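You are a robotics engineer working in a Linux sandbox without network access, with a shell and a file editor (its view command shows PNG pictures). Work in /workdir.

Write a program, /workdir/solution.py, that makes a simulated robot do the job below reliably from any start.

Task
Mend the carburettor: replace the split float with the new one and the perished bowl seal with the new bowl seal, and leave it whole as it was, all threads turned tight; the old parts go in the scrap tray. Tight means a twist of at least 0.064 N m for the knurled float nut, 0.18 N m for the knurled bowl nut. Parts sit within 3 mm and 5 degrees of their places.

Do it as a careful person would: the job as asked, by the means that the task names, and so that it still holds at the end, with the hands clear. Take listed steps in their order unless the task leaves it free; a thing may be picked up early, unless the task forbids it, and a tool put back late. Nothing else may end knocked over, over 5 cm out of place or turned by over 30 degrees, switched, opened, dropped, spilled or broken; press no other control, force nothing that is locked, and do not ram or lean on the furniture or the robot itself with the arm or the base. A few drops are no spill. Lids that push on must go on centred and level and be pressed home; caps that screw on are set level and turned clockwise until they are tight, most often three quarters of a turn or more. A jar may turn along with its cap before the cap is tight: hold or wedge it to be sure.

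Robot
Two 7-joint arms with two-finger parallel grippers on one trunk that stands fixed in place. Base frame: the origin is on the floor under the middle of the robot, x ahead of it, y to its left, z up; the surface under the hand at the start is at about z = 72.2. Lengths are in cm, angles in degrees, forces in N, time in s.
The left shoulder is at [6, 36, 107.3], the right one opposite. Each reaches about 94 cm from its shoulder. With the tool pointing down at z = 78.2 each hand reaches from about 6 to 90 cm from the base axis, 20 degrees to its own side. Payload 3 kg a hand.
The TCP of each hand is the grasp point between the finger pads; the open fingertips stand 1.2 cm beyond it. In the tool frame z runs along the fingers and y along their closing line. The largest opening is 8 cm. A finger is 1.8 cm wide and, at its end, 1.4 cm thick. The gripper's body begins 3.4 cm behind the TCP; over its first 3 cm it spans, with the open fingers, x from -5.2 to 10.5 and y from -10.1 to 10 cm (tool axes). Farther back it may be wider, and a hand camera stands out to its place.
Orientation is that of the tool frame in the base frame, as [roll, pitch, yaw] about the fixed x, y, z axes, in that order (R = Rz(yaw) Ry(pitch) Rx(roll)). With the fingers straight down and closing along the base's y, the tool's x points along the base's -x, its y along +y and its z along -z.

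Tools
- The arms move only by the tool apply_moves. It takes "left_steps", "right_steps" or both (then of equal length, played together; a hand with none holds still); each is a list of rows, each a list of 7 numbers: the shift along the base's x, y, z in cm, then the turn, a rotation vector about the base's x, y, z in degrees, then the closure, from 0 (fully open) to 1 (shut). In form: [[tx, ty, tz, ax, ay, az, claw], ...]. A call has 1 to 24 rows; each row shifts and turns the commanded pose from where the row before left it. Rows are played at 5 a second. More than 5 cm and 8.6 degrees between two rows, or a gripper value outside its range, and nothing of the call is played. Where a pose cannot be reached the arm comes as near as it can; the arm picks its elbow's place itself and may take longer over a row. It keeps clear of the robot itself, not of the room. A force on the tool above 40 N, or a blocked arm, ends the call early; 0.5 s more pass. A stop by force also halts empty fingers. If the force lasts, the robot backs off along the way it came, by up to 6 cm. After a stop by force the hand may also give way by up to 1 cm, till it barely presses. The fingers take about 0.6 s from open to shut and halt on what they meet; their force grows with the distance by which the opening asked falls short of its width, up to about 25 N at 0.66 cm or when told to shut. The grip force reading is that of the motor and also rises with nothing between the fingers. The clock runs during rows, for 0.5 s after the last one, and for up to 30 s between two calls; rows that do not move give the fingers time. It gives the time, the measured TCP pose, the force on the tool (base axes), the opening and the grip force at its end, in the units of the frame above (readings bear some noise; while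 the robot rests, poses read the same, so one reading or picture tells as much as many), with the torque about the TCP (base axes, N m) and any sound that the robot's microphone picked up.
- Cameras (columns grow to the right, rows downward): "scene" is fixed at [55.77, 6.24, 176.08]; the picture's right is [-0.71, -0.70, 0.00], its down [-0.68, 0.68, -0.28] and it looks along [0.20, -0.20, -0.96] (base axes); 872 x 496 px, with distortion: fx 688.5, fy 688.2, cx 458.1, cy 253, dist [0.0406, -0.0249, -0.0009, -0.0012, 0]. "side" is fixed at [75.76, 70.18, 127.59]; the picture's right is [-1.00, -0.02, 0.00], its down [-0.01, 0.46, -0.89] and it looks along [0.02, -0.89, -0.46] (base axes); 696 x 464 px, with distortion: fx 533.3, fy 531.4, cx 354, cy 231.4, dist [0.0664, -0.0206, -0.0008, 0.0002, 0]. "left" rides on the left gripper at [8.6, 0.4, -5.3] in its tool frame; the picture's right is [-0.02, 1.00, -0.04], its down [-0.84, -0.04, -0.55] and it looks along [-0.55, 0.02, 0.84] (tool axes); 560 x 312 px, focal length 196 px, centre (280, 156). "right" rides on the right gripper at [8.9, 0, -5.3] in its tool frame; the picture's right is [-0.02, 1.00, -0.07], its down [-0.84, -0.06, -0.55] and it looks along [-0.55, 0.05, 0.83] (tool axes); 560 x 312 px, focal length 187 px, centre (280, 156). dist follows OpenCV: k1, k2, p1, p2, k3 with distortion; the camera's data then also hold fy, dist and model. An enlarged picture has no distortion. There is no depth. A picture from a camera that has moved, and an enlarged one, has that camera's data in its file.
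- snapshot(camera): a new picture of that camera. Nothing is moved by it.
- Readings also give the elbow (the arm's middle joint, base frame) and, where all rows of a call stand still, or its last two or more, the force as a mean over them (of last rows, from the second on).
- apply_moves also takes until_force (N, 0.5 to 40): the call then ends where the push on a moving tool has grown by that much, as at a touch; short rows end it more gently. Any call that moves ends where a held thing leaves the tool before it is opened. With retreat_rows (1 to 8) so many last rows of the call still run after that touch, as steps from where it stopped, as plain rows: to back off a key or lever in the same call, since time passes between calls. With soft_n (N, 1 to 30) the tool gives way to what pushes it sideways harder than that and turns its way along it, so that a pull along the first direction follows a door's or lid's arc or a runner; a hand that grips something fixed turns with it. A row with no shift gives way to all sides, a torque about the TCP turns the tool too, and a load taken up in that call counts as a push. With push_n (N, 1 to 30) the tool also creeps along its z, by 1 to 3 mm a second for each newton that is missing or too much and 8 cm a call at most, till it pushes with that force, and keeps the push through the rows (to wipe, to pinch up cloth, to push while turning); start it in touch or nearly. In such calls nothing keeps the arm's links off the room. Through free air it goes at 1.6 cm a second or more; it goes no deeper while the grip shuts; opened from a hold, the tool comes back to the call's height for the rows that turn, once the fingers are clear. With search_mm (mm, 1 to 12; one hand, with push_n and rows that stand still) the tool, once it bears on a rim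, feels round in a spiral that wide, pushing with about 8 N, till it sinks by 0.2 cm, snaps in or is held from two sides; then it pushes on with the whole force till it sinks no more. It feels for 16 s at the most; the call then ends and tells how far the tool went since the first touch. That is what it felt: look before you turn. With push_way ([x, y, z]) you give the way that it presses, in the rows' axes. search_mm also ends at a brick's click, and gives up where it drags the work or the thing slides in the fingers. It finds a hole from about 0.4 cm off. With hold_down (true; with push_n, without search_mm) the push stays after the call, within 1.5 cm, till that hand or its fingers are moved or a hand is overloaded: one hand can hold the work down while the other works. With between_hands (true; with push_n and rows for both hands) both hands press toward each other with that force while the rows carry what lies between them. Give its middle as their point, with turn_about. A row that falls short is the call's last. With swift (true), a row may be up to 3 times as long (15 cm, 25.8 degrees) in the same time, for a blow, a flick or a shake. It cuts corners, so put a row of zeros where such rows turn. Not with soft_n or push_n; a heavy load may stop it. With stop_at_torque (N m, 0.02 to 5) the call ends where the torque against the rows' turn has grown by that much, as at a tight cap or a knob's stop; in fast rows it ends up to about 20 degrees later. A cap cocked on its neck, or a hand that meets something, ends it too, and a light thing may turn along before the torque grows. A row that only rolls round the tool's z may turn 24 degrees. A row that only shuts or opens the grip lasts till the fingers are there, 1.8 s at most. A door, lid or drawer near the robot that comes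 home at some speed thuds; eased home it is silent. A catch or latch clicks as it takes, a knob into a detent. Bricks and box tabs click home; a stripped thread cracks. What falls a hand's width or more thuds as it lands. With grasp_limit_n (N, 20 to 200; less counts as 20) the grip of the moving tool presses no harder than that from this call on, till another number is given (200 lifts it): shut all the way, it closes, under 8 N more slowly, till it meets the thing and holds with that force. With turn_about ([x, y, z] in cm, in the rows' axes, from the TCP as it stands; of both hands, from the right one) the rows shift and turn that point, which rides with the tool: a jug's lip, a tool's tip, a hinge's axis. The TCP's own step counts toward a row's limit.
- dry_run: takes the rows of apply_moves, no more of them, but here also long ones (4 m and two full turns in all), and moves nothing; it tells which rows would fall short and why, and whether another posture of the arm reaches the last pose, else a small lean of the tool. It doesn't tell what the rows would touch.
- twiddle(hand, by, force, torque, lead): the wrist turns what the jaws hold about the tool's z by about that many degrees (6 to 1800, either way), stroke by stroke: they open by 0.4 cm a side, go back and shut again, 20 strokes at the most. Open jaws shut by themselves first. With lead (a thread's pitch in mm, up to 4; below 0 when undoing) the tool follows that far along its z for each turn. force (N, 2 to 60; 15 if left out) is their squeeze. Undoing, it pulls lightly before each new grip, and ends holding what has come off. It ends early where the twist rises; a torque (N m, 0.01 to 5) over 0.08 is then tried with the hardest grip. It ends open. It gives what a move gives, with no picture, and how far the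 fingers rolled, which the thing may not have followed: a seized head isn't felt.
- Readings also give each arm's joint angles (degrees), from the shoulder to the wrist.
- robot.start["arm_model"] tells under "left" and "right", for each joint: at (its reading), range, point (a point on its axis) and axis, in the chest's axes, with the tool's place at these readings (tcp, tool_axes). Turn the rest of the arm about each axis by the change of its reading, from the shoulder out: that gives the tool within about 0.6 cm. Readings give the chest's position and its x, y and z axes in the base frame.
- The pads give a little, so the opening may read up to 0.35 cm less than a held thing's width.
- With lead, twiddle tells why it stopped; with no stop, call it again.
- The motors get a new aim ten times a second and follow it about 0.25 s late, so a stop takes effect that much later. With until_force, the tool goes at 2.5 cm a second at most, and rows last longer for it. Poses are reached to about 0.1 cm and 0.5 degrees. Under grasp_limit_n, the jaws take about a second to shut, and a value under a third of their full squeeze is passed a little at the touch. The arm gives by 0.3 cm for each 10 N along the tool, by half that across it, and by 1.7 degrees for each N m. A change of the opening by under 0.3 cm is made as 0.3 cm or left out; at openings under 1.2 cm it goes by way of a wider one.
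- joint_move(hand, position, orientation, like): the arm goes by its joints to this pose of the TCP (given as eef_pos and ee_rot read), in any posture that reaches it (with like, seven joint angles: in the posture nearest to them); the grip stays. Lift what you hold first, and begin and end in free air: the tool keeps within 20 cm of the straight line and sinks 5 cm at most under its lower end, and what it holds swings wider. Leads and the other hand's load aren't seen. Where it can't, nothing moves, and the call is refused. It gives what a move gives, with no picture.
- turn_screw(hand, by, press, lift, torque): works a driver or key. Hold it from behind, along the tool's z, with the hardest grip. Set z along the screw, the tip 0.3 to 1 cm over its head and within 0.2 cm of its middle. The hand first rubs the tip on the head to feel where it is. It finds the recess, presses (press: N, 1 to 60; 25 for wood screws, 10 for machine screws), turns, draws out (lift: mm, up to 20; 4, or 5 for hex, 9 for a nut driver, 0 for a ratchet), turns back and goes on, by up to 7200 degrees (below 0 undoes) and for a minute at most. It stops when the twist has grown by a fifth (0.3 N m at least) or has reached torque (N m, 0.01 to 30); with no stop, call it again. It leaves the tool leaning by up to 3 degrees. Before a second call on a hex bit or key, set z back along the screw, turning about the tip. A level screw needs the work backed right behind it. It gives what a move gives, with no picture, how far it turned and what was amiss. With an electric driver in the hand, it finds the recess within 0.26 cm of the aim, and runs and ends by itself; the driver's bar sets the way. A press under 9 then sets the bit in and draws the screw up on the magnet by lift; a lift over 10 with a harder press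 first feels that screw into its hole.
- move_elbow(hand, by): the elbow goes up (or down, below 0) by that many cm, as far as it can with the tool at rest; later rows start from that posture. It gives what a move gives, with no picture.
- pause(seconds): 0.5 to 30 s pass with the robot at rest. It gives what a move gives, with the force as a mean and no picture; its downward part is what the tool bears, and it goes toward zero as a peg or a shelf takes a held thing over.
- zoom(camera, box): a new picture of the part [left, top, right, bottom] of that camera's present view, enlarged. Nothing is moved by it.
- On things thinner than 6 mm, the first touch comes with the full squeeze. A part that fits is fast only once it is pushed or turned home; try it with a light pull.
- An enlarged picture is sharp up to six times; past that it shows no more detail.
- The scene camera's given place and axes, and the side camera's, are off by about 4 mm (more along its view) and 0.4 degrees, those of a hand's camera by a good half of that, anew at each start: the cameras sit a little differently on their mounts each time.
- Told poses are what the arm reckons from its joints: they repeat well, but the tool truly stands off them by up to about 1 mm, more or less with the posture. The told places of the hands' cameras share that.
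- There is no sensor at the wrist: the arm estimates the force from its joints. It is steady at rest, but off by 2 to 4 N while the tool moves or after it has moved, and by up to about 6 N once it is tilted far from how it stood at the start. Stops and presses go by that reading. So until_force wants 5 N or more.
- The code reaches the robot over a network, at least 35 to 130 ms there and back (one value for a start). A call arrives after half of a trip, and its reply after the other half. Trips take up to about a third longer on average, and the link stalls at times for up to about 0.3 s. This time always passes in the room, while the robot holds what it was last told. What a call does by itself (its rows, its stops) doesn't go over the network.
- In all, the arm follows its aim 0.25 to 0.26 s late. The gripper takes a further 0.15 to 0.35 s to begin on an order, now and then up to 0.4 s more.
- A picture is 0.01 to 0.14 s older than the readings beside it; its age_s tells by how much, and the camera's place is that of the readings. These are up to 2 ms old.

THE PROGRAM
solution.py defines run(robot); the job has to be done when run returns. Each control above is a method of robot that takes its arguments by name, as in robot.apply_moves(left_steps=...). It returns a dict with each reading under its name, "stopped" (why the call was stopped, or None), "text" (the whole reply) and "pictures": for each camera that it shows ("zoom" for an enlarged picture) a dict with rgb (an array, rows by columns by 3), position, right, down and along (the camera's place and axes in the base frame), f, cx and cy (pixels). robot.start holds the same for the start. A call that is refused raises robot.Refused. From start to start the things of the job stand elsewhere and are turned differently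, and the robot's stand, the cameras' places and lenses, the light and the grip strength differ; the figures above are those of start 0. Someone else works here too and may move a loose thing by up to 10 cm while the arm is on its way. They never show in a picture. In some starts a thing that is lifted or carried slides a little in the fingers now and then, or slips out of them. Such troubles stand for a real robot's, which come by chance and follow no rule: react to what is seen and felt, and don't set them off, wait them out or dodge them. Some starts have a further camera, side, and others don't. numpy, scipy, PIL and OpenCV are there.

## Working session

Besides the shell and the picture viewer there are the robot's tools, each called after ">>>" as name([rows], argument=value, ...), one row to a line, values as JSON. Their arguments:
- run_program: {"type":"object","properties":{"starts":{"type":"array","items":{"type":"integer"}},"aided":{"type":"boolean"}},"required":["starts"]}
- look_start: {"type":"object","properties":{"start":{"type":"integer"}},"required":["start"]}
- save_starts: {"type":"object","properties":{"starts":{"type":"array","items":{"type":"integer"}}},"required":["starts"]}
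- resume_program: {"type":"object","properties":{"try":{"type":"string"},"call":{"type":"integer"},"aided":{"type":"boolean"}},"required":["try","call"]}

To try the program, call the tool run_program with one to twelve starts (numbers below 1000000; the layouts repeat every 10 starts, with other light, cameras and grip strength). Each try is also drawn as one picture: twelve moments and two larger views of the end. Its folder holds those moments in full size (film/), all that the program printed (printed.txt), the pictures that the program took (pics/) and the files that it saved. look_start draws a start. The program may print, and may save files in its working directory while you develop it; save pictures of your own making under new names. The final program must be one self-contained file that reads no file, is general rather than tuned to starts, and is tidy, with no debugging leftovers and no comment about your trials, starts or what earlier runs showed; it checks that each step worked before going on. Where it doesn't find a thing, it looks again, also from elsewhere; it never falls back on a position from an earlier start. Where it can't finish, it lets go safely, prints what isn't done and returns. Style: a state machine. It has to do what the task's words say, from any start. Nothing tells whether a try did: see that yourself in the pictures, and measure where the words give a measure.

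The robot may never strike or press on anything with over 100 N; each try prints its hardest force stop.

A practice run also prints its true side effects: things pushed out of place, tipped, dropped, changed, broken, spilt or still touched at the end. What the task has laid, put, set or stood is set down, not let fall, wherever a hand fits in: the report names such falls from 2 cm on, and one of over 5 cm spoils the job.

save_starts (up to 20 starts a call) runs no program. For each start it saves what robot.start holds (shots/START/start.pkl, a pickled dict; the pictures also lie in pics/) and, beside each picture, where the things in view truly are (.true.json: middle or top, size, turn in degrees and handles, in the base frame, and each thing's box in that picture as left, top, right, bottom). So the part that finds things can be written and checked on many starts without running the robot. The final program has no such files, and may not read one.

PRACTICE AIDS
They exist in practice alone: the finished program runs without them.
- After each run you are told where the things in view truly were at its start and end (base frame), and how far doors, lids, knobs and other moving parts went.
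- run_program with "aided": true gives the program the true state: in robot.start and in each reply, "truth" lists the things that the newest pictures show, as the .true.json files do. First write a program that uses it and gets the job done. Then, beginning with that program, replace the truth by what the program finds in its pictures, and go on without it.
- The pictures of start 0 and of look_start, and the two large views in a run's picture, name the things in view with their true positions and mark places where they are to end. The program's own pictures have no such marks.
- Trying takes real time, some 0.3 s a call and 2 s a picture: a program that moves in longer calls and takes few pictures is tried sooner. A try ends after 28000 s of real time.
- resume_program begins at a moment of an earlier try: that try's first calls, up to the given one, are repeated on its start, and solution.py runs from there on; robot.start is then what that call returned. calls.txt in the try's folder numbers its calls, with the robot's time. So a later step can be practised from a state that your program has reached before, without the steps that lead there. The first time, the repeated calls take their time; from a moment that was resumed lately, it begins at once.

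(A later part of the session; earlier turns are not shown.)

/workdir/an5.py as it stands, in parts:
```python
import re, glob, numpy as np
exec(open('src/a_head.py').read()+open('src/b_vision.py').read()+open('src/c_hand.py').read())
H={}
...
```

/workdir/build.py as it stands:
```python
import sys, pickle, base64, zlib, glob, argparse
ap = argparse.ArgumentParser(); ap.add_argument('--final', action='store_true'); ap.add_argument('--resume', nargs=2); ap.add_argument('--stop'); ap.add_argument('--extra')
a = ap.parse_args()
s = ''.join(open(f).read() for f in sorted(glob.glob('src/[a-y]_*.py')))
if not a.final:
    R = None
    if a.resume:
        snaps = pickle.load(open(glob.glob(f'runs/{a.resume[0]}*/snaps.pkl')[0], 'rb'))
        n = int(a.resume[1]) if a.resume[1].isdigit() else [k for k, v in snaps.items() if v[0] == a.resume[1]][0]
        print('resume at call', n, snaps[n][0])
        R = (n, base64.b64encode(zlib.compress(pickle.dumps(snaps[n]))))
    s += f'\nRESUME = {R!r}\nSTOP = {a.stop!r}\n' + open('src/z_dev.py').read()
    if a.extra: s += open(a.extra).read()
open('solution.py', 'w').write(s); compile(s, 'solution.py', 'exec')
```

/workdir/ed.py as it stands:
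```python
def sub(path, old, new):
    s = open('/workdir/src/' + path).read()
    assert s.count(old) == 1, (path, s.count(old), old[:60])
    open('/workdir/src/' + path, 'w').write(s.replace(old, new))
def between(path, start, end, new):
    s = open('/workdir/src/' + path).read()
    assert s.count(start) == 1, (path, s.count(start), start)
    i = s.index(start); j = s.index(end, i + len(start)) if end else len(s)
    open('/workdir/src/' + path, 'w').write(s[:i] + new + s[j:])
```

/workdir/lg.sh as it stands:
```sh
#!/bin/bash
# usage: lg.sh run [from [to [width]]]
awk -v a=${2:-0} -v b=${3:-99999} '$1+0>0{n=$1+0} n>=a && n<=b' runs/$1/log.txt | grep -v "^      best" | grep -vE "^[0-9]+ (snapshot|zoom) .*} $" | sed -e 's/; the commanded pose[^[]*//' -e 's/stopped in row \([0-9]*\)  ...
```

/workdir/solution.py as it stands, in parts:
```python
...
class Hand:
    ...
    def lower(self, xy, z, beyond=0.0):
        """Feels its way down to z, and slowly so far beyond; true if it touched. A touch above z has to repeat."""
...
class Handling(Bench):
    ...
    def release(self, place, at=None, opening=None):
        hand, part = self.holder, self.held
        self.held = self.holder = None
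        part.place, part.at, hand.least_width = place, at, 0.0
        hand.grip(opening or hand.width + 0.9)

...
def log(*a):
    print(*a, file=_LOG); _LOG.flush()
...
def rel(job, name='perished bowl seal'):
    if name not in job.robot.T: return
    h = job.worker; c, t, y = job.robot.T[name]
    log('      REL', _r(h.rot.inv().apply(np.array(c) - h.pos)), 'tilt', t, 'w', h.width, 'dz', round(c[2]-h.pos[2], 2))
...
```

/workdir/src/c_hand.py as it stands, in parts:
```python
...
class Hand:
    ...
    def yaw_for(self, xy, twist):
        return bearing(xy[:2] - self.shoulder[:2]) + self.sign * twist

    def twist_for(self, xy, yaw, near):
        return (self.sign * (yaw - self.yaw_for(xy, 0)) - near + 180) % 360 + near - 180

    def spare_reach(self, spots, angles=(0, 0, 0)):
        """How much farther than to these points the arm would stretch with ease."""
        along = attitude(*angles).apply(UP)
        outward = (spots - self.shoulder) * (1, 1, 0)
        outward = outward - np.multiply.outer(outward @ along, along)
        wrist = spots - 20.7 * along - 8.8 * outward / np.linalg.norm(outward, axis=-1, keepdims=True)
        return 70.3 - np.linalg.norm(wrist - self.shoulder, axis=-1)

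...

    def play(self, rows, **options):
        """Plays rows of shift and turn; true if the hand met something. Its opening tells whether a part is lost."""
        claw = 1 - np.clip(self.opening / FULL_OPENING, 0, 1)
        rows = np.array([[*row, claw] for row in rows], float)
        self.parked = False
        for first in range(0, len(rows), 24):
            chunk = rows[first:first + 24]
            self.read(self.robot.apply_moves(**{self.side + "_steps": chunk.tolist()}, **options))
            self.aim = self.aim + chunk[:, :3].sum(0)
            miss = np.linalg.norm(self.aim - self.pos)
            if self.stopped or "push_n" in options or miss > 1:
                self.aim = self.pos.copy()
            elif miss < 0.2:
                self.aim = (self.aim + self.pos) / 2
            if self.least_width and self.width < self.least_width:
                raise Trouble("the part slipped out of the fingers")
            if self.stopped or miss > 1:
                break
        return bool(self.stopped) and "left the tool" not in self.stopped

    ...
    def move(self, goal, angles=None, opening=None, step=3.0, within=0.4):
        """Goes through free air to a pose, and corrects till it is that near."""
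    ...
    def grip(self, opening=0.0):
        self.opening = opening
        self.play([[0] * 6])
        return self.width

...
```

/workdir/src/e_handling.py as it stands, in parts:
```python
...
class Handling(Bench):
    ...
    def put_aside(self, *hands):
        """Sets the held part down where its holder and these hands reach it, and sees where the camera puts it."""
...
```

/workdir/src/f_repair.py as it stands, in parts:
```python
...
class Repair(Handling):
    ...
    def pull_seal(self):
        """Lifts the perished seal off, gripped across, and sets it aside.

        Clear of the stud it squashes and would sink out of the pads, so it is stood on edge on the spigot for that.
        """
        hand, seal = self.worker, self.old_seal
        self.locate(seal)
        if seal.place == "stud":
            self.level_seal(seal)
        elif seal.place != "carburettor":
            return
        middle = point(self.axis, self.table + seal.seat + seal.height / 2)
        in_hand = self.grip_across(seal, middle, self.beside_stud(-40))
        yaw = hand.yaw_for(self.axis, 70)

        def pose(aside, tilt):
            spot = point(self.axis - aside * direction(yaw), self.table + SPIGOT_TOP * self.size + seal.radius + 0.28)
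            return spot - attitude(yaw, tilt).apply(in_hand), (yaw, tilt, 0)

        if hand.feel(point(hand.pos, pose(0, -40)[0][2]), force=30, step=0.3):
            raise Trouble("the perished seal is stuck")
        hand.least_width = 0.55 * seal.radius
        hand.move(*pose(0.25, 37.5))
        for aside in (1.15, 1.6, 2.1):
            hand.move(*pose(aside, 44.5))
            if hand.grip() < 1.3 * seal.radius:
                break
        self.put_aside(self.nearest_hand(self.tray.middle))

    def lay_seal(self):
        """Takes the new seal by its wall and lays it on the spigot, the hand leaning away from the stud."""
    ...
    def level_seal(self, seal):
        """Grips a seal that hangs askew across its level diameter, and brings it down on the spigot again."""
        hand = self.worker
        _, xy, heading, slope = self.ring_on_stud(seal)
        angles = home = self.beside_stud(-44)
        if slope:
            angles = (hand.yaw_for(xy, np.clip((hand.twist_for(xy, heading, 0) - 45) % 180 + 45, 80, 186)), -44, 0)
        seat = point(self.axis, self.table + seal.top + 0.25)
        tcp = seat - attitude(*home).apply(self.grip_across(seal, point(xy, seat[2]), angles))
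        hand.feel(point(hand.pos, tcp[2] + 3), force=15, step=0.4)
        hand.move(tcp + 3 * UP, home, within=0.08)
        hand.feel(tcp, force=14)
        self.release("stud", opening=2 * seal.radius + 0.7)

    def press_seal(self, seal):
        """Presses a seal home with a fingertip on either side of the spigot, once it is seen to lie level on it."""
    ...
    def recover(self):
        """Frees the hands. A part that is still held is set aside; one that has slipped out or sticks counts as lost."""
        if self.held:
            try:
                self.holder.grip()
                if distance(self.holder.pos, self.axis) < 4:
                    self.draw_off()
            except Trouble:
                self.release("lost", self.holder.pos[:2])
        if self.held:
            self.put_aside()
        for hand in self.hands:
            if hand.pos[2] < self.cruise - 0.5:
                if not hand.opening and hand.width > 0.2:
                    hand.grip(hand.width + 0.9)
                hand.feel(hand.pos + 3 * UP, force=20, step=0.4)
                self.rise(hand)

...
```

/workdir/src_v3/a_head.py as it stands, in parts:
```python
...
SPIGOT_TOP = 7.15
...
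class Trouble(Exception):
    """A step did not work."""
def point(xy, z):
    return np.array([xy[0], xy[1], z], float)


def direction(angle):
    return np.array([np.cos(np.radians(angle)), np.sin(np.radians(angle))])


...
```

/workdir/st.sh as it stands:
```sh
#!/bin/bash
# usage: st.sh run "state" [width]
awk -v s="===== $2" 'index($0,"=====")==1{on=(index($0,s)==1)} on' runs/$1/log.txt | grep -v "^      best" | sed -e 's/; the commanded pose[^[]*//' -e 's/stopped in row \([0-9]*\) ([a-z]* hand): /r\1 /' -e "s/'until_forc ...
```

```bash
cd /workdir && cat > /tmp/p.py <<'EOF'
import sys; sys.path.insert(0,'/workdir')
from ed import *
sub('f_repair.py','''        def pose(aside, tilt):
            spot = point(self.axis - aside * direction(yaw), self.table + SPIGOT_TOP * self.size + seal.radius + 0.28)
''','''        def pose(aside, tilt, gap=0.28):
            spot = point(self.axis - aside * direction(yaw), self.table + SPIGOT_TOP * self.size + seal.radius + gap)
''')
sub('f_repair.py','''                break
        self.put_aside(self.nearest_hand''','''                break
        hand.move(*pose(11, -40, 3))
        self.put_aside(self.nearest_hand''')
sub('f_repair.py','''            angles = (hand.yaw_for(xy, np.clip((hand.twist_for(xy, heading, 0) - 45) % 180 + 45, 80, 186)), -44, 0)
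''','''            choices = [(hand.yaw_for(xy, twist), -44, 0) for twist in range(80, 187, 2)]
            angles = max(choices, key=lambda choice: abs(direction(choice[0]) @ direction(heading))
                         + min(hand.spare_reach(point(xy, self.table + seal.top), choice) + 0.5, 0))
''')
sub('c_hand.py','''            if self.least_width and self.width < self.least_width:
                raise Trouble("the part slipped out of the fingers")
''','''            self.check_hold()
''')
sub('c_hand.py','''    def play(self, rows, **options):
        """Plays rows of shift and turn; true if the hand met something. Its opening tells whether a part is lost."""
''','''    def check_hold(self):
        if self.least_width and self.width < self.least_width:
            raise Trouble("the part slipped out of the fingers")

    def play(self, rows, **options):
        """Plays rows of shift and turn; true if the hand met something."""
''')
sub('f_repair.py','''            try:
                self.holder.grip()
''','''            try:
                self.holder.check_hold()
                self.holder.grip()
''')
EOF
python3 /tmp/p.py && cat x2.py && ./lg.sh 046_start8 290 313 200 | grep -E "RING|TROUBLE|grip|feel" ; ./lg.sh 046_start13 194 200 200;  ./lg.sh 046_start0 508 512 200; ./lg.sh 046_start7 395 398 200
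```

```text
# seal cycle harness
import random
VARS = [(0.25, 37.5, 1.15, 44.5, 0.6), (0.25, 37.5, 1.55, 44.5, 0.6), (0.25, 37.5, 1.15, 44.5, 0.25), (0.25, 37.5, 1.5, 50, 0.4)]
_st0 = states
def states(job):
    S = _st0(job)
    def pull(a0, t0, a1, t1, gap):
        self = job; hand, seal = job.worker, job.old_seal
        middle = point(self.axis, self.table + seal.seat + seal.height / 2)
        in_hand = self.grip_across(seal, middle, self.beside_stud(-40))
        yaw = hand.yaw_for(self.axis, 70)
        def pose(aside, tilt):
            spot = point(self.axis - aside * direction(yaw), self.table + SPIGOT_TOP * self.size + seal.radius + gap)
            return spot - attitude(yaw, tilt).apply(in_hand), (yaw, tilt, 0)
        hand.feel(point(hand.pos, pose(0, -40)[0][2]), force=30, step=0.3)
        hand.least_width = 0.55 * seal.radius
        hand.move(*pose(a0, t0)); rel(job)
        for aside in (a1, a1 + 0.45, a1 + 0.9):
            hand.move(*pose(aside, t1)); rel(job)
            if hand.grip() < 1.3 * seal.radius: break
        rel(job)
    def cyc():
        job.new_seal.name = 'spare'; job.new_seal = job.old_seal
        for i in range(32):
            v = VARS[i % len(VARS)]
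            try:
                pull(*v); log('RESULT', i % len(VARS), 'ok'); job.put_aside()
            except Trouble as e:
                log('RESULT', i % len(VARS), 'FAIL', e, [f.name for f in traceback.extract_tb(e.__traceback__)][1:3], job.robot.n); job.recover()
            for k in range(7):
                try:
                    job.lay_seal(); job.press_seal(job.old_seal); break
                except Trouble as e:
                    log('!!!!! TROUBLE', e, job.robot.n); job.recover()
            else: break
        raise SystemExit
    return S[:9] + [('cyc', cyc, 0)]
290 grip<release<recover R n1 d[0,0,0] o4.2  p [73.05,0.33,81.91] a [-160.1,-43.6,0.1] F [0.2,-0.3,0.4] w 4.36   [NS [72.4,0.1,80.7] t41 y-59]
291 feel<recover R n8 d[0.02,0.01,3.02] o4.2 uf20 p [73.04,0.26,82.73] a [-160.2,-43.7,0.1] F [0.8,-0.1,0.6] w 4.14 r3 the held thing left the tool[NS [72.4,0,81.1] t37 y-58]
292 feel<recover R n6 d[0.01,0.07,2.18] o4.2 uf20 p [73.05,0.31,84.88] a [-160.2,-43.6,0.1] F [0.1,0.4,-0.2] w 4.11   [NS [72.8,0,78.4] t44 y-60]
  RING 0.68 [73.06,0.1] (200,47)
  RING 0.67 [73.06,0.1] (200,47)
  RING 0.66 [73.06,0.1] (200,47)
303 travel<grip_across<level_seal R n21 d[1.6,-3.78,-0.02] o6.4  p [72.95,0.06,89.19] a [-159.5,-44.3,0.4] F [-0.2,0,0.8] w 6.4  
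304 move<grip_across<level_seal R n2 d[0.02,0.02,-3.41] o6.4  p [72.97,0.18,85.86] a [-159.4,-44.3,0.4] F [0.5,0.2,-0.3] w 6.4  
305 feel<lower<grip_across R n24 d[0.01,-0.03,-5.82] o6.4 uf5.0 p [72.99,0.07,80.01] a [-159.5,-44.3,0.4] F [-0.5,-0.8,1.2] w 6.4  
306 feel<lower<grip_across R n5 d[0,-0.01,-1.21] o6.4 uf5.0 p [72.98,0.14,78.86] a [-159.4,-44.3,0.4] F [0.6,-0.5,0.6] w 6.4  
307 grip<hold<grip_across R n1 d[0,0,0] o0.0  p [72.98,0.13,78.83] a [-159.9,-44.3,0.4] F [0.6,-1.1,-0.2] w 5.52   [NS [72.9,0,78.5] t45 y-62]
308 feel<level_seal<press_seal R n8 d[-0,0.01,3] o0.0 uf15 p [72.98,0.09,81.79] a [-159.9,-44.3,0.4] F [1.2,0.6,0.4] w 5.52   [NS [72.9,0,81.4] t44 y-62]
310 feel<level_seal<press_seal R n21 d[0.03,0.03,-3] o0.0 uf14 p [73.84,0.43,79.03] a [125.8,-43.8,-0.5] F [-1.7,2.1,5.9] w 5.43   [NS [73.8,0.5,78.8] t7 y-131]
311 grip<release<level_seal R n1 d[0,0,0] o6.4  p [73.83,0.43,79.01] a [125.8,-43.9,-0.4] F [0.8,1.4,1.6] w 6.42  
!!!!! TROUBLE press the new seal home the NS lay askew
312 feel<recover R n8 d[-0.09,0.08,3.18] o6.4 uf20 p [73.81,0.41,82.06] a [125.8,-43.8,-0.4] F [-0.4,0.7,0] w 6.42  
194 move<pull_seal L n1 d[-0.03,0.44,-0.08] o0.0  p [72.3,10.17,83.94] a [-92.7,44.6,0.4] F [1.3,-4,1.2] w 5.61   [OS [72.3,9,83.6] t69 y-22]
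195 grip<pull_seal L n1 d[0,0,0] o0.0  p [72.3,10.18,83.94] a [-92.7,44.6,0.4] F [0.8,-3.6,1.5] w 5.61  
196 move<pull_seal L n1 d[0.07,0.59,-0.06] o0.0  p [72.29,10.41,84] a [-92.5,44.4,-0.2] F [1.1,-9.1,3.5] w 5.61   [OS [72.2,9.2,83.6] t68 y-23]
197 move<pull_seal L n1 d[0.1,0.38,-0.14] o0.0  p [72.31,10.55,84.01] a [-92.6,44.6,-0] F [-1,-11.9,8.1] w 5.61   [OS [72.3,9.3,83.7] t65 y-26]
198 grip<pull_seal L n1 d[0,0,0] o0.0  p [72.32,10.55,84.01] a [-92.6,44.6,-0] F [-0.8,-12,7.8] w 5.61  
199 move<travel<set_down L n2 d[-0.07,-0.24,5.88] o0.0  p [72.4,11.01,89.44] a [-92,44.3,-0.2] F [0.5,-0.2,-3.6] w 0.0 r2 the held thing left the tool[OS [72,7.5,80.6] t34 y-31]
!!!!! TROUBLE take off the perished seal the part slipped out of the fingers
200 grip<recover<<module> L n1 d[0,0,0] o0.0  p [72.41,10.98,89.44] a [-92.1,44.4,-0.2] F [0.3,-0.7,-3.6] w 0.0   [OS [71.9,7.9,80.4] t31 y-32]
508 feel<lower<pick R n2 d[-0,-0.02,-0.28] o4.3 uf5.0 p [63.78,-31.13,73.59] a [114.8,-0.3,-0.2] F [-0.5,0.2,1.6] w 4.3  
509 grip<hold<pick R n1 d[0,0,0] o0.0  p [63.78,-31.14,73.57] a [114.8,-0.3,-0.2] F [-0.5,0.2,1.5] w 2.3   [bowl nut [63.8,-31.1,73] t0 y31]
510 move<travel<lower_onto_stud R n1 d[0,0,2.39] o0.0  p [63.77,-31.17,76] a [114.8,-0.3,-0.2] F [-0.5,-0.8,-0.3] w 2.3   [bowl nut [63.8,-31.1,75.4] t0 y31]
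511 travel<lower_onto_stud<_o R n17 d[7.4,16.49,10.34] o0.0  p [63.77,-31.14,76.02] a [149.3,-0.1,0.1] F [0.3,-0.6,0.1] w 0.0 r5 the held thing left the tool[bowl nut [63.7,-32.3,73] t0 y46]
!!!!! TROUBLE start the bowl nut the part slipped out of the fingers
512 grip<recover<<module> R n1 d[0,0,0] o0.0  p [63.78,-31.17,76.02] a [149.3,-0.1,0.1] F [-0.3,-1,0.9] w 0.0  
395 grip<hold<pick R n1 d[0,0,0] o0.0  p [62.1,-45.24,76.74] a [-9.4,0.3,-0.4] F [0.5,0.2,0.1] w 5.62  
396 move<travel<lower_onto_stud R n1 d[0,0.01,2.41] o0.0  p [62.06,-45.26,79.12] a [-9.4,0.2,-0.4] F [0.9,0.4,-0.4] w 5.62   [float bowl [62.1,-45.3,77.5] t0 y-132]
397 travel<lower_onto_stud<_o R n12 d[10.51,36.81,11.95] o0.0  p [67.19,-27.17,80.26] a [6.2,-0.5,0.1] F [0.2,1.7,1.2] w 4.61 r6 the held thing left the tool[float bowl [64.3,-35.3,75.1] t0 y-123] [bo
!!!!! TROUBLE fit the bowl the part slipped out of the fingers
398 grip<recover<<module> R n1 d[0,0,0] o0.0  p [67.21,-27.1,80.21] a [6.1,-0.3,0.3] F [0.8,0.4,0.6] w 0.0  
```

```bash
cd /workdir && ./lg.sh 046_start13 186 194 200; ./lg.sh 046_start13 200 232 200 | grep -E "RING|SPOT|TROUBLE|grip|pull_seal"; for r in runs/046_*; do echo -n "$r: "; grep -E "^[0-9]+ [0-9.]+ (move|grip|feel)<pull_seal" $r/log.txt | sed -e 's/.* w \([0-9.]*\) .*seal \[[^]]*\] \(t[0-9]*\).*/\1 \2/' -e 's/.* w \([0-9.]*\) .*/\1/' | tr '\n' '|'; echo; done; for r in runs/045_*; do echo -n "$r: "; grep -E "^[0-9]+ [0-9.]+ (move|grip|feel)<pull_seal" $r/log.txt | sed -e 's/.* w \([0-9.]*\) .*/\1/' | tr '\n' '|'; echo; done
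```

```text
186 move<grip_across<pull_seal L n2 d[0,0.01,-4.26] o6.7  p [72.47,8.86,87] a [-127.7,-40.3,0.3] F [-0.5,-2.2,0.5] w 6.62  
187 feel<lower<grip_across L n24 d[-0.02,-0.02,-5.99] o6.7 uf5.0 p [72.44,8.83,81.06] a [-127.8,-40.3,0.3] F [-1.3,-2.5,1.9] w 6.62  
188 feel<lower<grip_across L n4 d[-0,-0,-1] o6.7 uf5.0 p [72.45,8.89,80.06] a [-127.8,-40.3,0.3] F [-1.1,-3.3,0.7] w 6.62  
189 grip<hold<grip_across L n1 d[0,0,0] o0.0  p [72.45,8.9,80.07] a [-127.8,-40.3,0.3] F [-1.1,-3.2,0.6] w 5.8  
190 feel<pull_seal L n14 d[0,0.02,4.12] o0.0 uf30 p [72.4,8.82,84.13] a [-127.8,-40.2,0.3] F [0.1,-2.4,-1.9] w 5.8   [OS [72.3,8.6,84] t0 y-88]
191 move<pull_seal L n15 d[-0.12,0.12,-0.29] o0.0  p [72.34,8.98,83.75] a [-92.1,37.7,-0.3] F [1.4,-0.7,-1.8] w 5.8   [OS [72.4,8.9,84] t78 y-17]
192 move<pull_seal L n1 d[0.02,0.86,0.05] o0.0  p [72.39,9.85,83.94] a [-92.8,44.4,0.4] F [0.8,0.6,-1.7] w 5.38 r1 the held thing left the tool[OS [72.3,8.7,83.6] t69 y-22]
193 grip<pull_seal L n1 d[0,0,0] o0.0  p [72.39,9.85,83.94] a [-92.8,44.4,0.4] F [1,0.5,-1.6] w 5.61  
194 move<pull_seal L n1 d[-0.03,0.44,-0.08] o0.0  p [72.3,10.17,83.94] a [-92.7,44.6,0.4] F [1.3,-4,1.2] w 5.61   [OS [72.3,9,83.6] t69 y-22]
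200 grip<recover<<module> L n1 d[0,0,0] o0.0  p [72.41,10.98,89.44] a [-92.1,44.4,-0.2] F [0.3,-0.7,-3.6] w 0.0   [OS [71.9,7.9,80.4] t31 y-32]
201 grip<release<recover L n1 d[0,0,0] o0.9  p [72.4,10.98,89.44] a [-92.1,44.4,-0.2] F [0.3,-0.6,-3.6] w 0.99   [OS [71.9,7.9,80.3] t32 y-33]
  RING 0.61 [71.85,7.91] (240,32)
  RING 0.59 [71.85,7.91] (240,32)
209 travel<grip_across<level_seal L n3 d[2.27,2.65,-0.02] o6.7  p [72,7.92,91.27] a [-120.1,-44.3,-0.1] F [-1.7,-3,-0.8] w 6.69  
210 move<grip_across<level_seal L n2 d[0,0.05,-3.76] o6.7  p [71.99,8.14,87.52] a [-120.1,-44.3,-0.1] F [-0.2,-3.3,0] w 6.69  
211 feel<lower<grip_across L n24 d[0,-0.05,-5.8] o6.7 uf5.0 p [72.01,8.09,81.78] a [-120.1,-44.3,-0.1] F [-0.9,-2.2,2.2] w 6.69  
212 feel<lower<grip_across L n5 d[0,-0.01,-1.21] o6.7 uf5.0 p [71.99,8.07,80.56] a [-120.1,-44.3,-0.1] F [1,-2.5,0.9] w 6.69  
213 grip<hold<grip_across L n1 d[0,0,0] o0.0  p [71.99,8.06,80.58] a [-120.1,-44.3,-0.1] F [1.2,-2.7,1] w 5.82  
214 feel<level_seal<pull_seal L n8 d[-0,-0,3.01] o0.0 uf15 p [71.98,8.08,83.59] a [-120.1,-44.3,-0.1] F [-1.2,-2.7,-2.6] w 5.82   [OS [71.9,8,83.4] t32 y-33]
215 move<level_seal<pull_seal L n2 d[0.46,0.76,-0.01] o0.0  p [72.48,8.8,83.59] a [-128.3,-44,-0.4] F [0,-2.5,-0.5] w 5.82   [OS [72.4,8.7,83.4] t31 y-41]
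216 feel<level_seal<pull_seal L n21 d[-0.02,0.01,-3.01] o0.0 uf14 p [72.44,8.79,80.79] a [-128,-43.8,-0.1] F [-3.3,-3.4,1.8] w 5.82   [OS [72.3,8.7,80.6] t12 y-42]
217 grip<release<level_seal L n1 d[0,0,0] o6.7  p [72.51,8.86,80.68] a [-128,-43.8,-0.1] F [-2.1,-1.9,-0.1] w 6.72   [OS [72.4,8.8,80] t0 y-43]
219 travel<grip_across<pull_seal L n1 d[-0.08,-0.04,-0.03] o6.7  p [72.42,8.78,91.29] a [-128.1,-40.4,-0.3] F [-0.3,-2.6,-1.6] w 6.72  
220 move<grip_across<pull_seal L n2 d[0,0.01,-4.25] o6.7  p [72.47,8.81,87.04] a [-128.1,-40.5,-0.2] F [-0.8,-3.8,0.9] w 6.72  
221 feel<lower<grip_across L n24 d[-0.02,-0,-5.8] o6.7 uf5.0 p [72.46,8.81,81.23] a [-128.1,-40.4,-0.3] F [-0.4,-2.4,1.1] w 6.72  
222 feel<lower<grip_across L n5 d[-0,-0,-1.21] o6.7 uf5.0 p [72.47,8.79,80.06] a [-128.1,-40.4,-0.2] F [-0.4,-2.3,1.5] w 6.72  
223 grip<hold<grip_across L n1 d[0,0,0] o0.0  p [72.46,8.79,80.06] a [-128.1,-40.4,-0.3] F [-0.3,-2.4,1.4] w 5.8   [OS [72.4,8.7,80] t0 y-43]
224 feel<pull_seal L n14 d[0,-0,4.12] o0.0 uf30 p [72.4,8.81,84.15] a [-128.1,-40.4,-0.3] F [0.7,-3.7,-2.8] w 5.8   [OS [72.3,8.7,84.1] t0 y-43]
225 move<pull_seal L n15 d[-0.12,0.15,-0.22] o0.0  p [72.33,8.93,84.07] a [-92.4,37.4,0.3] F [1.2,-1.5,-2.9] w 5.8   [OS [72.3,8.9,84.2] t78 y-3]
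226 move<pull_seal L n1 d[0.03,0.88,-0.07] o0.0  p [72.31,9.85,83.91] a [-92.3,44.9,-0.2] F [2.3,-1.8,-3.3] w 2.6 r1 the held thing left the tool[OS [72.3,9.9,83.8] t91 y-4]
227 grip<pull_seal L n1 d[0,0,0] o0.0  p [72.31,9.86,83.9] a [-92.3,44.9,-0.2] F [2.2,-1.6,-2.8] w 2.6   [OS [72.3,9.9,83.7] t91 y-4]
!!!!! TROUBLE take off the perished seal the part slipped out of the fingers
232 grip<recover<<module> L n1 d[0,0,0] o0.0  p [62.12,-9.03,84.93] a [-151.7,-0.1,0.1] F [-0.2,-1.6,-0.8] w 0.0  
runs/046_start0: 5.18 t0|0.91 t25|5.17 t6|5.06 t79|2.34 t92|2.34|
runs/046_start1: 5.4 t0|5.4 t77|2.43 t86|2.4 t86|
runs/046_start11: 5.37 t0|5.37 t77|3.45 t89|2.4 t90|
runs/046_start13: 5.8 t0|5.8 t78|5.38 t69|5.61|5.61 t69|5.61|5.61 t68|5.61 t65|5.61|5.8 t0|5.8 t78|2.6 t91|2.6 t91|
runs/046_start2: 5.4 t0|5.4 t78|2.43 t89|2.43 t89|
runs/046_start3: 5.79 t0|5.79 t78|2.55 t87|2.58 t90|
runs/046_start4: 5.55 t0|5.55 t78|3.57 t88|2.47 t88|
runs/046_start5: 5.47 t0|5.47 t78|2.88 t89|2.45 t86|
runs/046_start6: 5.66 t0|5.64 t77|3.3 t84|2.53 t83|
runs/046_start7: 5.87 t0|5.87 t78|2.61 t83|2.61|
runs/046_start8: 5.54 t0|5.52 t77|3.59 t82|2.44 t82|
runs/046_start9: 5.46 t0|5.46 t77|4.47 t86|2.44|
runs/045_start20: 5.18|5.18|3.26|2.3|
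runs/045_start21: 5.38|5.38|2.82|2.4|
runs/045_start22: 5.44|5.44|3.03|2.41|
runs/045_start23: 5.78|5.78|2.57|2.57|
runs/045_start24: 5.51|5.51|2.48|2.46|
runs/045_start25: 5.5|5.5|3.52|2.46|
runs/045_start26: 5.69|5.69|3.51|5.31|5.53|5.53|5.53|5.53|
runs/045_start27: 5.85|5.85|3.91|2.62|
runs/045_start28: 5.53|5.53|3.6|2.48|
runs/045_start29: 5.48|5.48|2.44|2.44|
```

```bash
cd /workdir && ./st.sh 045_start26 "take off the perished seal" 400 | sed -e 's/ q \[[^]]*\]//' -e 's/^\([0-9]*\) [0-9.]* /\1 /' | cut -c1-190 | tail -n +8; grep -h -B9 "RESULT" runs/044_*/log.txt | grep -E "REL|RESULT" | tail -48 | cut -c1-90
```

```text
215 move<grip_across<pull_seal R n1 d[-0.06,-0.06,-0.2] o6.6  p [74.89,-0.93,86.72] a [124.1,-39.9,-0.0] F [-0.1,2.2,0.9] w 6.55 g 0.1  
216 feel<lower<grip_across R n24 d[-0.0,0.01,-5.95] o6.6 {uf: 5.0} p [74.87,-0.95,80.62] a [124.1,-39.9,0.1] F [-0.1,-0.1,-0.6] w 6.55 g 0.1  
217 feel<lower<grip_across R n4 d[-0.0,0.0,-0.99] o6.6 {uf: 5.0} p [74.89,-0.94,79.66] a [124.1,-39.9,0.0] F [-0.5,1.6,-0.1] w 6.55 g 0.1  
218 grip<hold<grip_across R n1 d[0.0,0.0,0.0] o0.0  p [74.87,-0.99,79.64] a [124.5,-39.9,0.6] F [0.1,2.1,0.0] w 5.69 g 41.5  
219 feel<pull_seal R n14 d[-0.01,-0.03,4.0] o0.0 {uf: 30} p [74.92,-0.93,83.69] a [124.5,-39.8,0.6] F [-0.8,0.9,-0.7] w 5.69 g 41.2  
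220 move<pull_seal R n14 d[-0.11,0.12,-0.1] o0.0  p [74.77,-0.8,83.65] a [97.2,37.4,-0.4] F [-2.0,-1.5,2.2] w 5.69 g 41.3  
221 move<pull_seal R n1 d[0.12,-0.88,-0.01] o0.0  p [74.87,-1.69,83.68] a [97.0,44.7,0.1] F [0.5,-2.1,1.1] w 3.51 g 0.0 r1 the held thing left the tool
222 grip<pull_seal R n1 d[0.0,0.0,0.0] o0.0  p [74.87,-1.7,83.68] a [97.0,44.7,0.1] F [0.1,-1.9,1.6] w 5.31 g 41.6  
223 move<pull_seal R n1 d[0.08,-0.45,-0.06] o0.0  p [74.96,-2.18,83.66] a [97.0,44.8,0.1] F [-0.4,-2.6,2.3] w 5.53 g 41.1  
224 grip<pull_seal R n1 d[0.0,0.0,0.0] o0.0  p [74.96,-2.17,83.65] a [97.0,44.7,0.1] F [-0.6,-2.5,2.2] w 5.53 g 41.0  
225 move<pull_seal R n1 d[0.05,-0.47,-0.03] o0.0  p [74.99,-2.52,83.69] a [97.4,44.4,-0.4] F [-0.2,-0.8,4.5] w 5.53 g 40.9  
226 grip<pull_seal R n1 d[0.0,0.0,0.0] o0.0  p [74.99,-2.53,83.69] a [97.3,44.4,-0.3] F [-0.6,-1.3,4.9] w 5.53 g 40.9  
227 move<travel<set_down R n2 d[-0.01,0.03,5.73] o0.0  p [75.03,-2.57,89.35] a [97.2,44.3,-0.2] F [-0.2,-1.5,2.5] w 2.5 g 40.7  
228 travel<set_down<put_aside R n21 d[-14.36,-8.48,-9.13] o0.0  p [60.66,-10.99,80.19] a [134.7,-40.1,0.3] F [-0.2,0.5,0.3] w 2.5 g 41.2  
229 move<set_down<put_aside R n2 d[-0.01,-0.02,-2.71] o0.0  p [60.64,-11.08,77.46] a [135.2,-40.0,0.5] F [-0.5,1.0,0.8] w 2.5 g 41.1  
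230 feel<lower<lower R n12 d[0.0,0.02,-2.88] o0.0 {uf: 5.0} p [60.66,-11.08,74.54] a [135.2,-40.0,0.5] F [0.1,1.2,-0.5] w 2.5 g 41.4  
231 feel<lower<set_down R n12 d[-0.01,0.02,-1.77] o0.0 {uf: 5.0} p [60.66,-11.07,74.51] a [135.1,-40.0,0.5] F [0.1,1.2,-0.3] w 2.5 g 41.1 r3 TOUCH
232 feel<lower<set_down R n12 d[-0.01,0.04,-1.7] o0.0 {uf: 5.0} p [60.67,-11.06,74.51] a [135.1,-40.0,0.5] F [0.1,1.4,-0.4] w 2.5 g 41.1 r3 TOUCH
233 grip<release<put_aside R n1 d[0.0,0.0,0.0] o7.1  p [60.67,-11.06,74.51] a [135.2,-40.0,0.5] F [0.2,1.2,-0.3] w 7.07 g 0.1  
234 move<rise<put_aside R n7 d[0.0,0.0,16.45] o7.1  p [60.63,-11.03,90.96] a [135.2,-39.9,0.5] F [-1.2,1.3,1.0] w 7.07 g 0.0  
235 snapshot look<spot_part<spot_part {'camera': 'right'} 
236 zoom look_closer<examine<spot_part {'camera': 'right','box': [184,167,367,268]} 
  SPOT perished bowl seal 0.94 table [61.01,-11.67] floor 0.0  None err [-0.02,-0.04]
      REL [-0.18, 0.04, -0.22] tilt 78 w 5.54 dz 0.28
      REL [0.32, 0.06, 0.35] tilt 90 w 3.59 dz -0.47
      REL [0.32, 0.06, 0.35] tilt 90 w 2.46 dz -0.47
RESULT 0 ok
      REL [-0.13, 0.05, -0.21] tilt 77 w 5.59 dz 0.25
      REL [0.17, -0.03, 0.38] tilt 92 w 2.51 dz -0.39
      REL [0.16, 0.06, 0.39] tilt 92 w 2.51 dz -0.39
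RESULT 1 ok
      REL [-0.19, 0.01, -0.12] tilt 78 w 5.57 dz 0.21
      REL [-0.04, 0.01, 0.11] tilt 90 w 2.53 dz -0.05
      REL [-0.04, 0.01, 0.11] tilt 90 w 2.49 dz -0.05
RESULT 2 ok
      REL [-0.11, -0.03, -0.22] tilt 78 w 5.59 dz 0.24
      REL [0.16, 0.03, 0.18] tilt 94 w 2.49 dz -0.24
      REL [0.17, 0.03, 0.19] tilt 94 w 2.49 dz -0.25
RESULT 3 ok
      REL [-0.15, 0.01, -0.28] tilt 77 w 5.59 dz 0.31
      REL [0.28, -0.04, 0.23] tilt 91 w 3.63 dz -0.36
      REL [0.3, -0.01, 0.24] tilt 91 w 2.51 dz -0.38
RESULT 0 ok
      REL [-0.19, -0.01, -0.23] tilt 78 w 5.57 dz 0.3
      REL [0.43, -0.02, 0.19] tilt 93 w 3.59 dz -0.44
      REL [0.49, -0.03, 0.22] tilt 93 w 2.46 dz -0.5
RESULT 1 ok
      REL [-0.2, 0.09, -0.19] tilt 78 w 5.57 dz 0.27
      REL [-0.0, 0.06, 0.21] tilt 84 w 2.46 dz -0.15
      REL [-0.0, 0.06, 0.21] tilt 84 w 2.46 dz -0.15
RESULT 2 ok
      REL [-0.09, 0.06, -0.16] tilt 77 w 5.59 dz 0.18
      REL [0.17, 0.05, 0.25] tilt 93 w 2.49 dz -0.29
      REL [0.17, 0.05, 0.25] tilt 93 w 2.49 dz -0.29
RESULT 3 ok
      REL [-0.12, 0.0, -0.19] tilt 77 w 5.59 dz 0.23
      REL [0.29, -0.01, 0.26] tilt 91 w 3.3 dz -0.39
      REL [0.29, 0.01, 0.27] tilt 90 w 2.46 dz -0.4
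RESULT 0 ok
      REL [-0.15, 0.03, -0.25] tilt 78 w 5.59 dz 0.29
      REL [0.49, 0.02, 0.11] tilt 93 w 2.49 dz -0.42
      REL [0.49, 0.04, 0.1] tilt 93 w 2.49 dz -0.41
RESULT 1 ok
      REL [-0.12, 0.03, -0.16] tilt 78 w 5.54 dz 0.2
      REL [-0.06, -0.03, 0.19] tilt 90 w 2.51 dz -0.09
      REL [-0.14, -0.02, 0.13] tilt 90 w 2.51 dz 0.0
RESULT 2 ok
      REL [-0.19, -0.08, -0.14] tilt 77 w 5.59 dz 0.23
      REL [0.18, 0.03, 0.27] tilt 90 w 2.46 dz -0.31
      REL [0.18, 0.03, 0.27] tilt 90 w 2.46 dz -0.31
RESULT 3 ok
```

```bash
cd /workdir && cat > /tmp/p.py <<'EOF'
import sys; sys.path.insert(0,'/workdir')
from ed import *
sub('f_repair.py','gap=0.28','gap=0.6')
between('f_repair.py','        for aside in (1.15, 1.6, 2.1):','        hand.move(*pose(11, -40, 3))','''        hand.move(*pose(1.15, 44.5))
        if hand.grip() > 1.3 * seal.radius:
            hand.move(*pose(0.5, -40))
            hand.lower(hand.pos, middle[2] + 1)
            self.release("stud", opening=2 * seal.radius + 0.7)
            raise Trouble("the perished seal did not come clear of the stud")
''')
EOF
python3 /tmp/p.py && cat > x2.py <<'EOF'

# seal cycle harness
VARS = [0.45, 0.6, 0.75, 0.2]
GAP = [0.6]
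_st0 = states
def states(job):
    S = _st0(job)
    def cyc():
        job.new_seal.name = 'spare'; job.new_seal = job.old_seal
        aside = job.put_aside
        def pa(*h):
            if job.holder.width > 1: rel(job)
            aside()
        job.put_aside = pa
        for i in range(24):
            GAP[0] = VARS[i % len(VARS)]
            for k in range(7):
                try:
                    job.pull_seal()
                    if not k: log('RESULT', GAP[0], 'ok')
                    break
                except Trouble as e:
                    log('RESULT', GAP[0], 'FAIL', k, e, [f.name for f in traceback.extract_tb(e.__traceback__)][1:3], job.robot.n); job.recover()
            for k in range(7):
                try:
                    job.lay_seal(); job.press_seal(job.old_seal); break
                except Trouble as e:
                    log('!!!!! TROUBLE', e, job.robot.n); job.recover()
            else: break
        raise SystemExit
    return S[:9] + [('cyc', cyc, 0)]
EOF
python3 build.py --extra x2.py && sed -i 's/def pose(aside, tilt, gap=0.6)/def pose(aside, tilt, gap=GAP[0])/' solution.py && grep -n "GAP" solution.py | head -3
```

```text
1264:        def pose(aside, tilt, gap=GAP[0]):
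1582:GAP = [0.6]
1594:            GAP[0] = VARS[i % len(VARS)]
```

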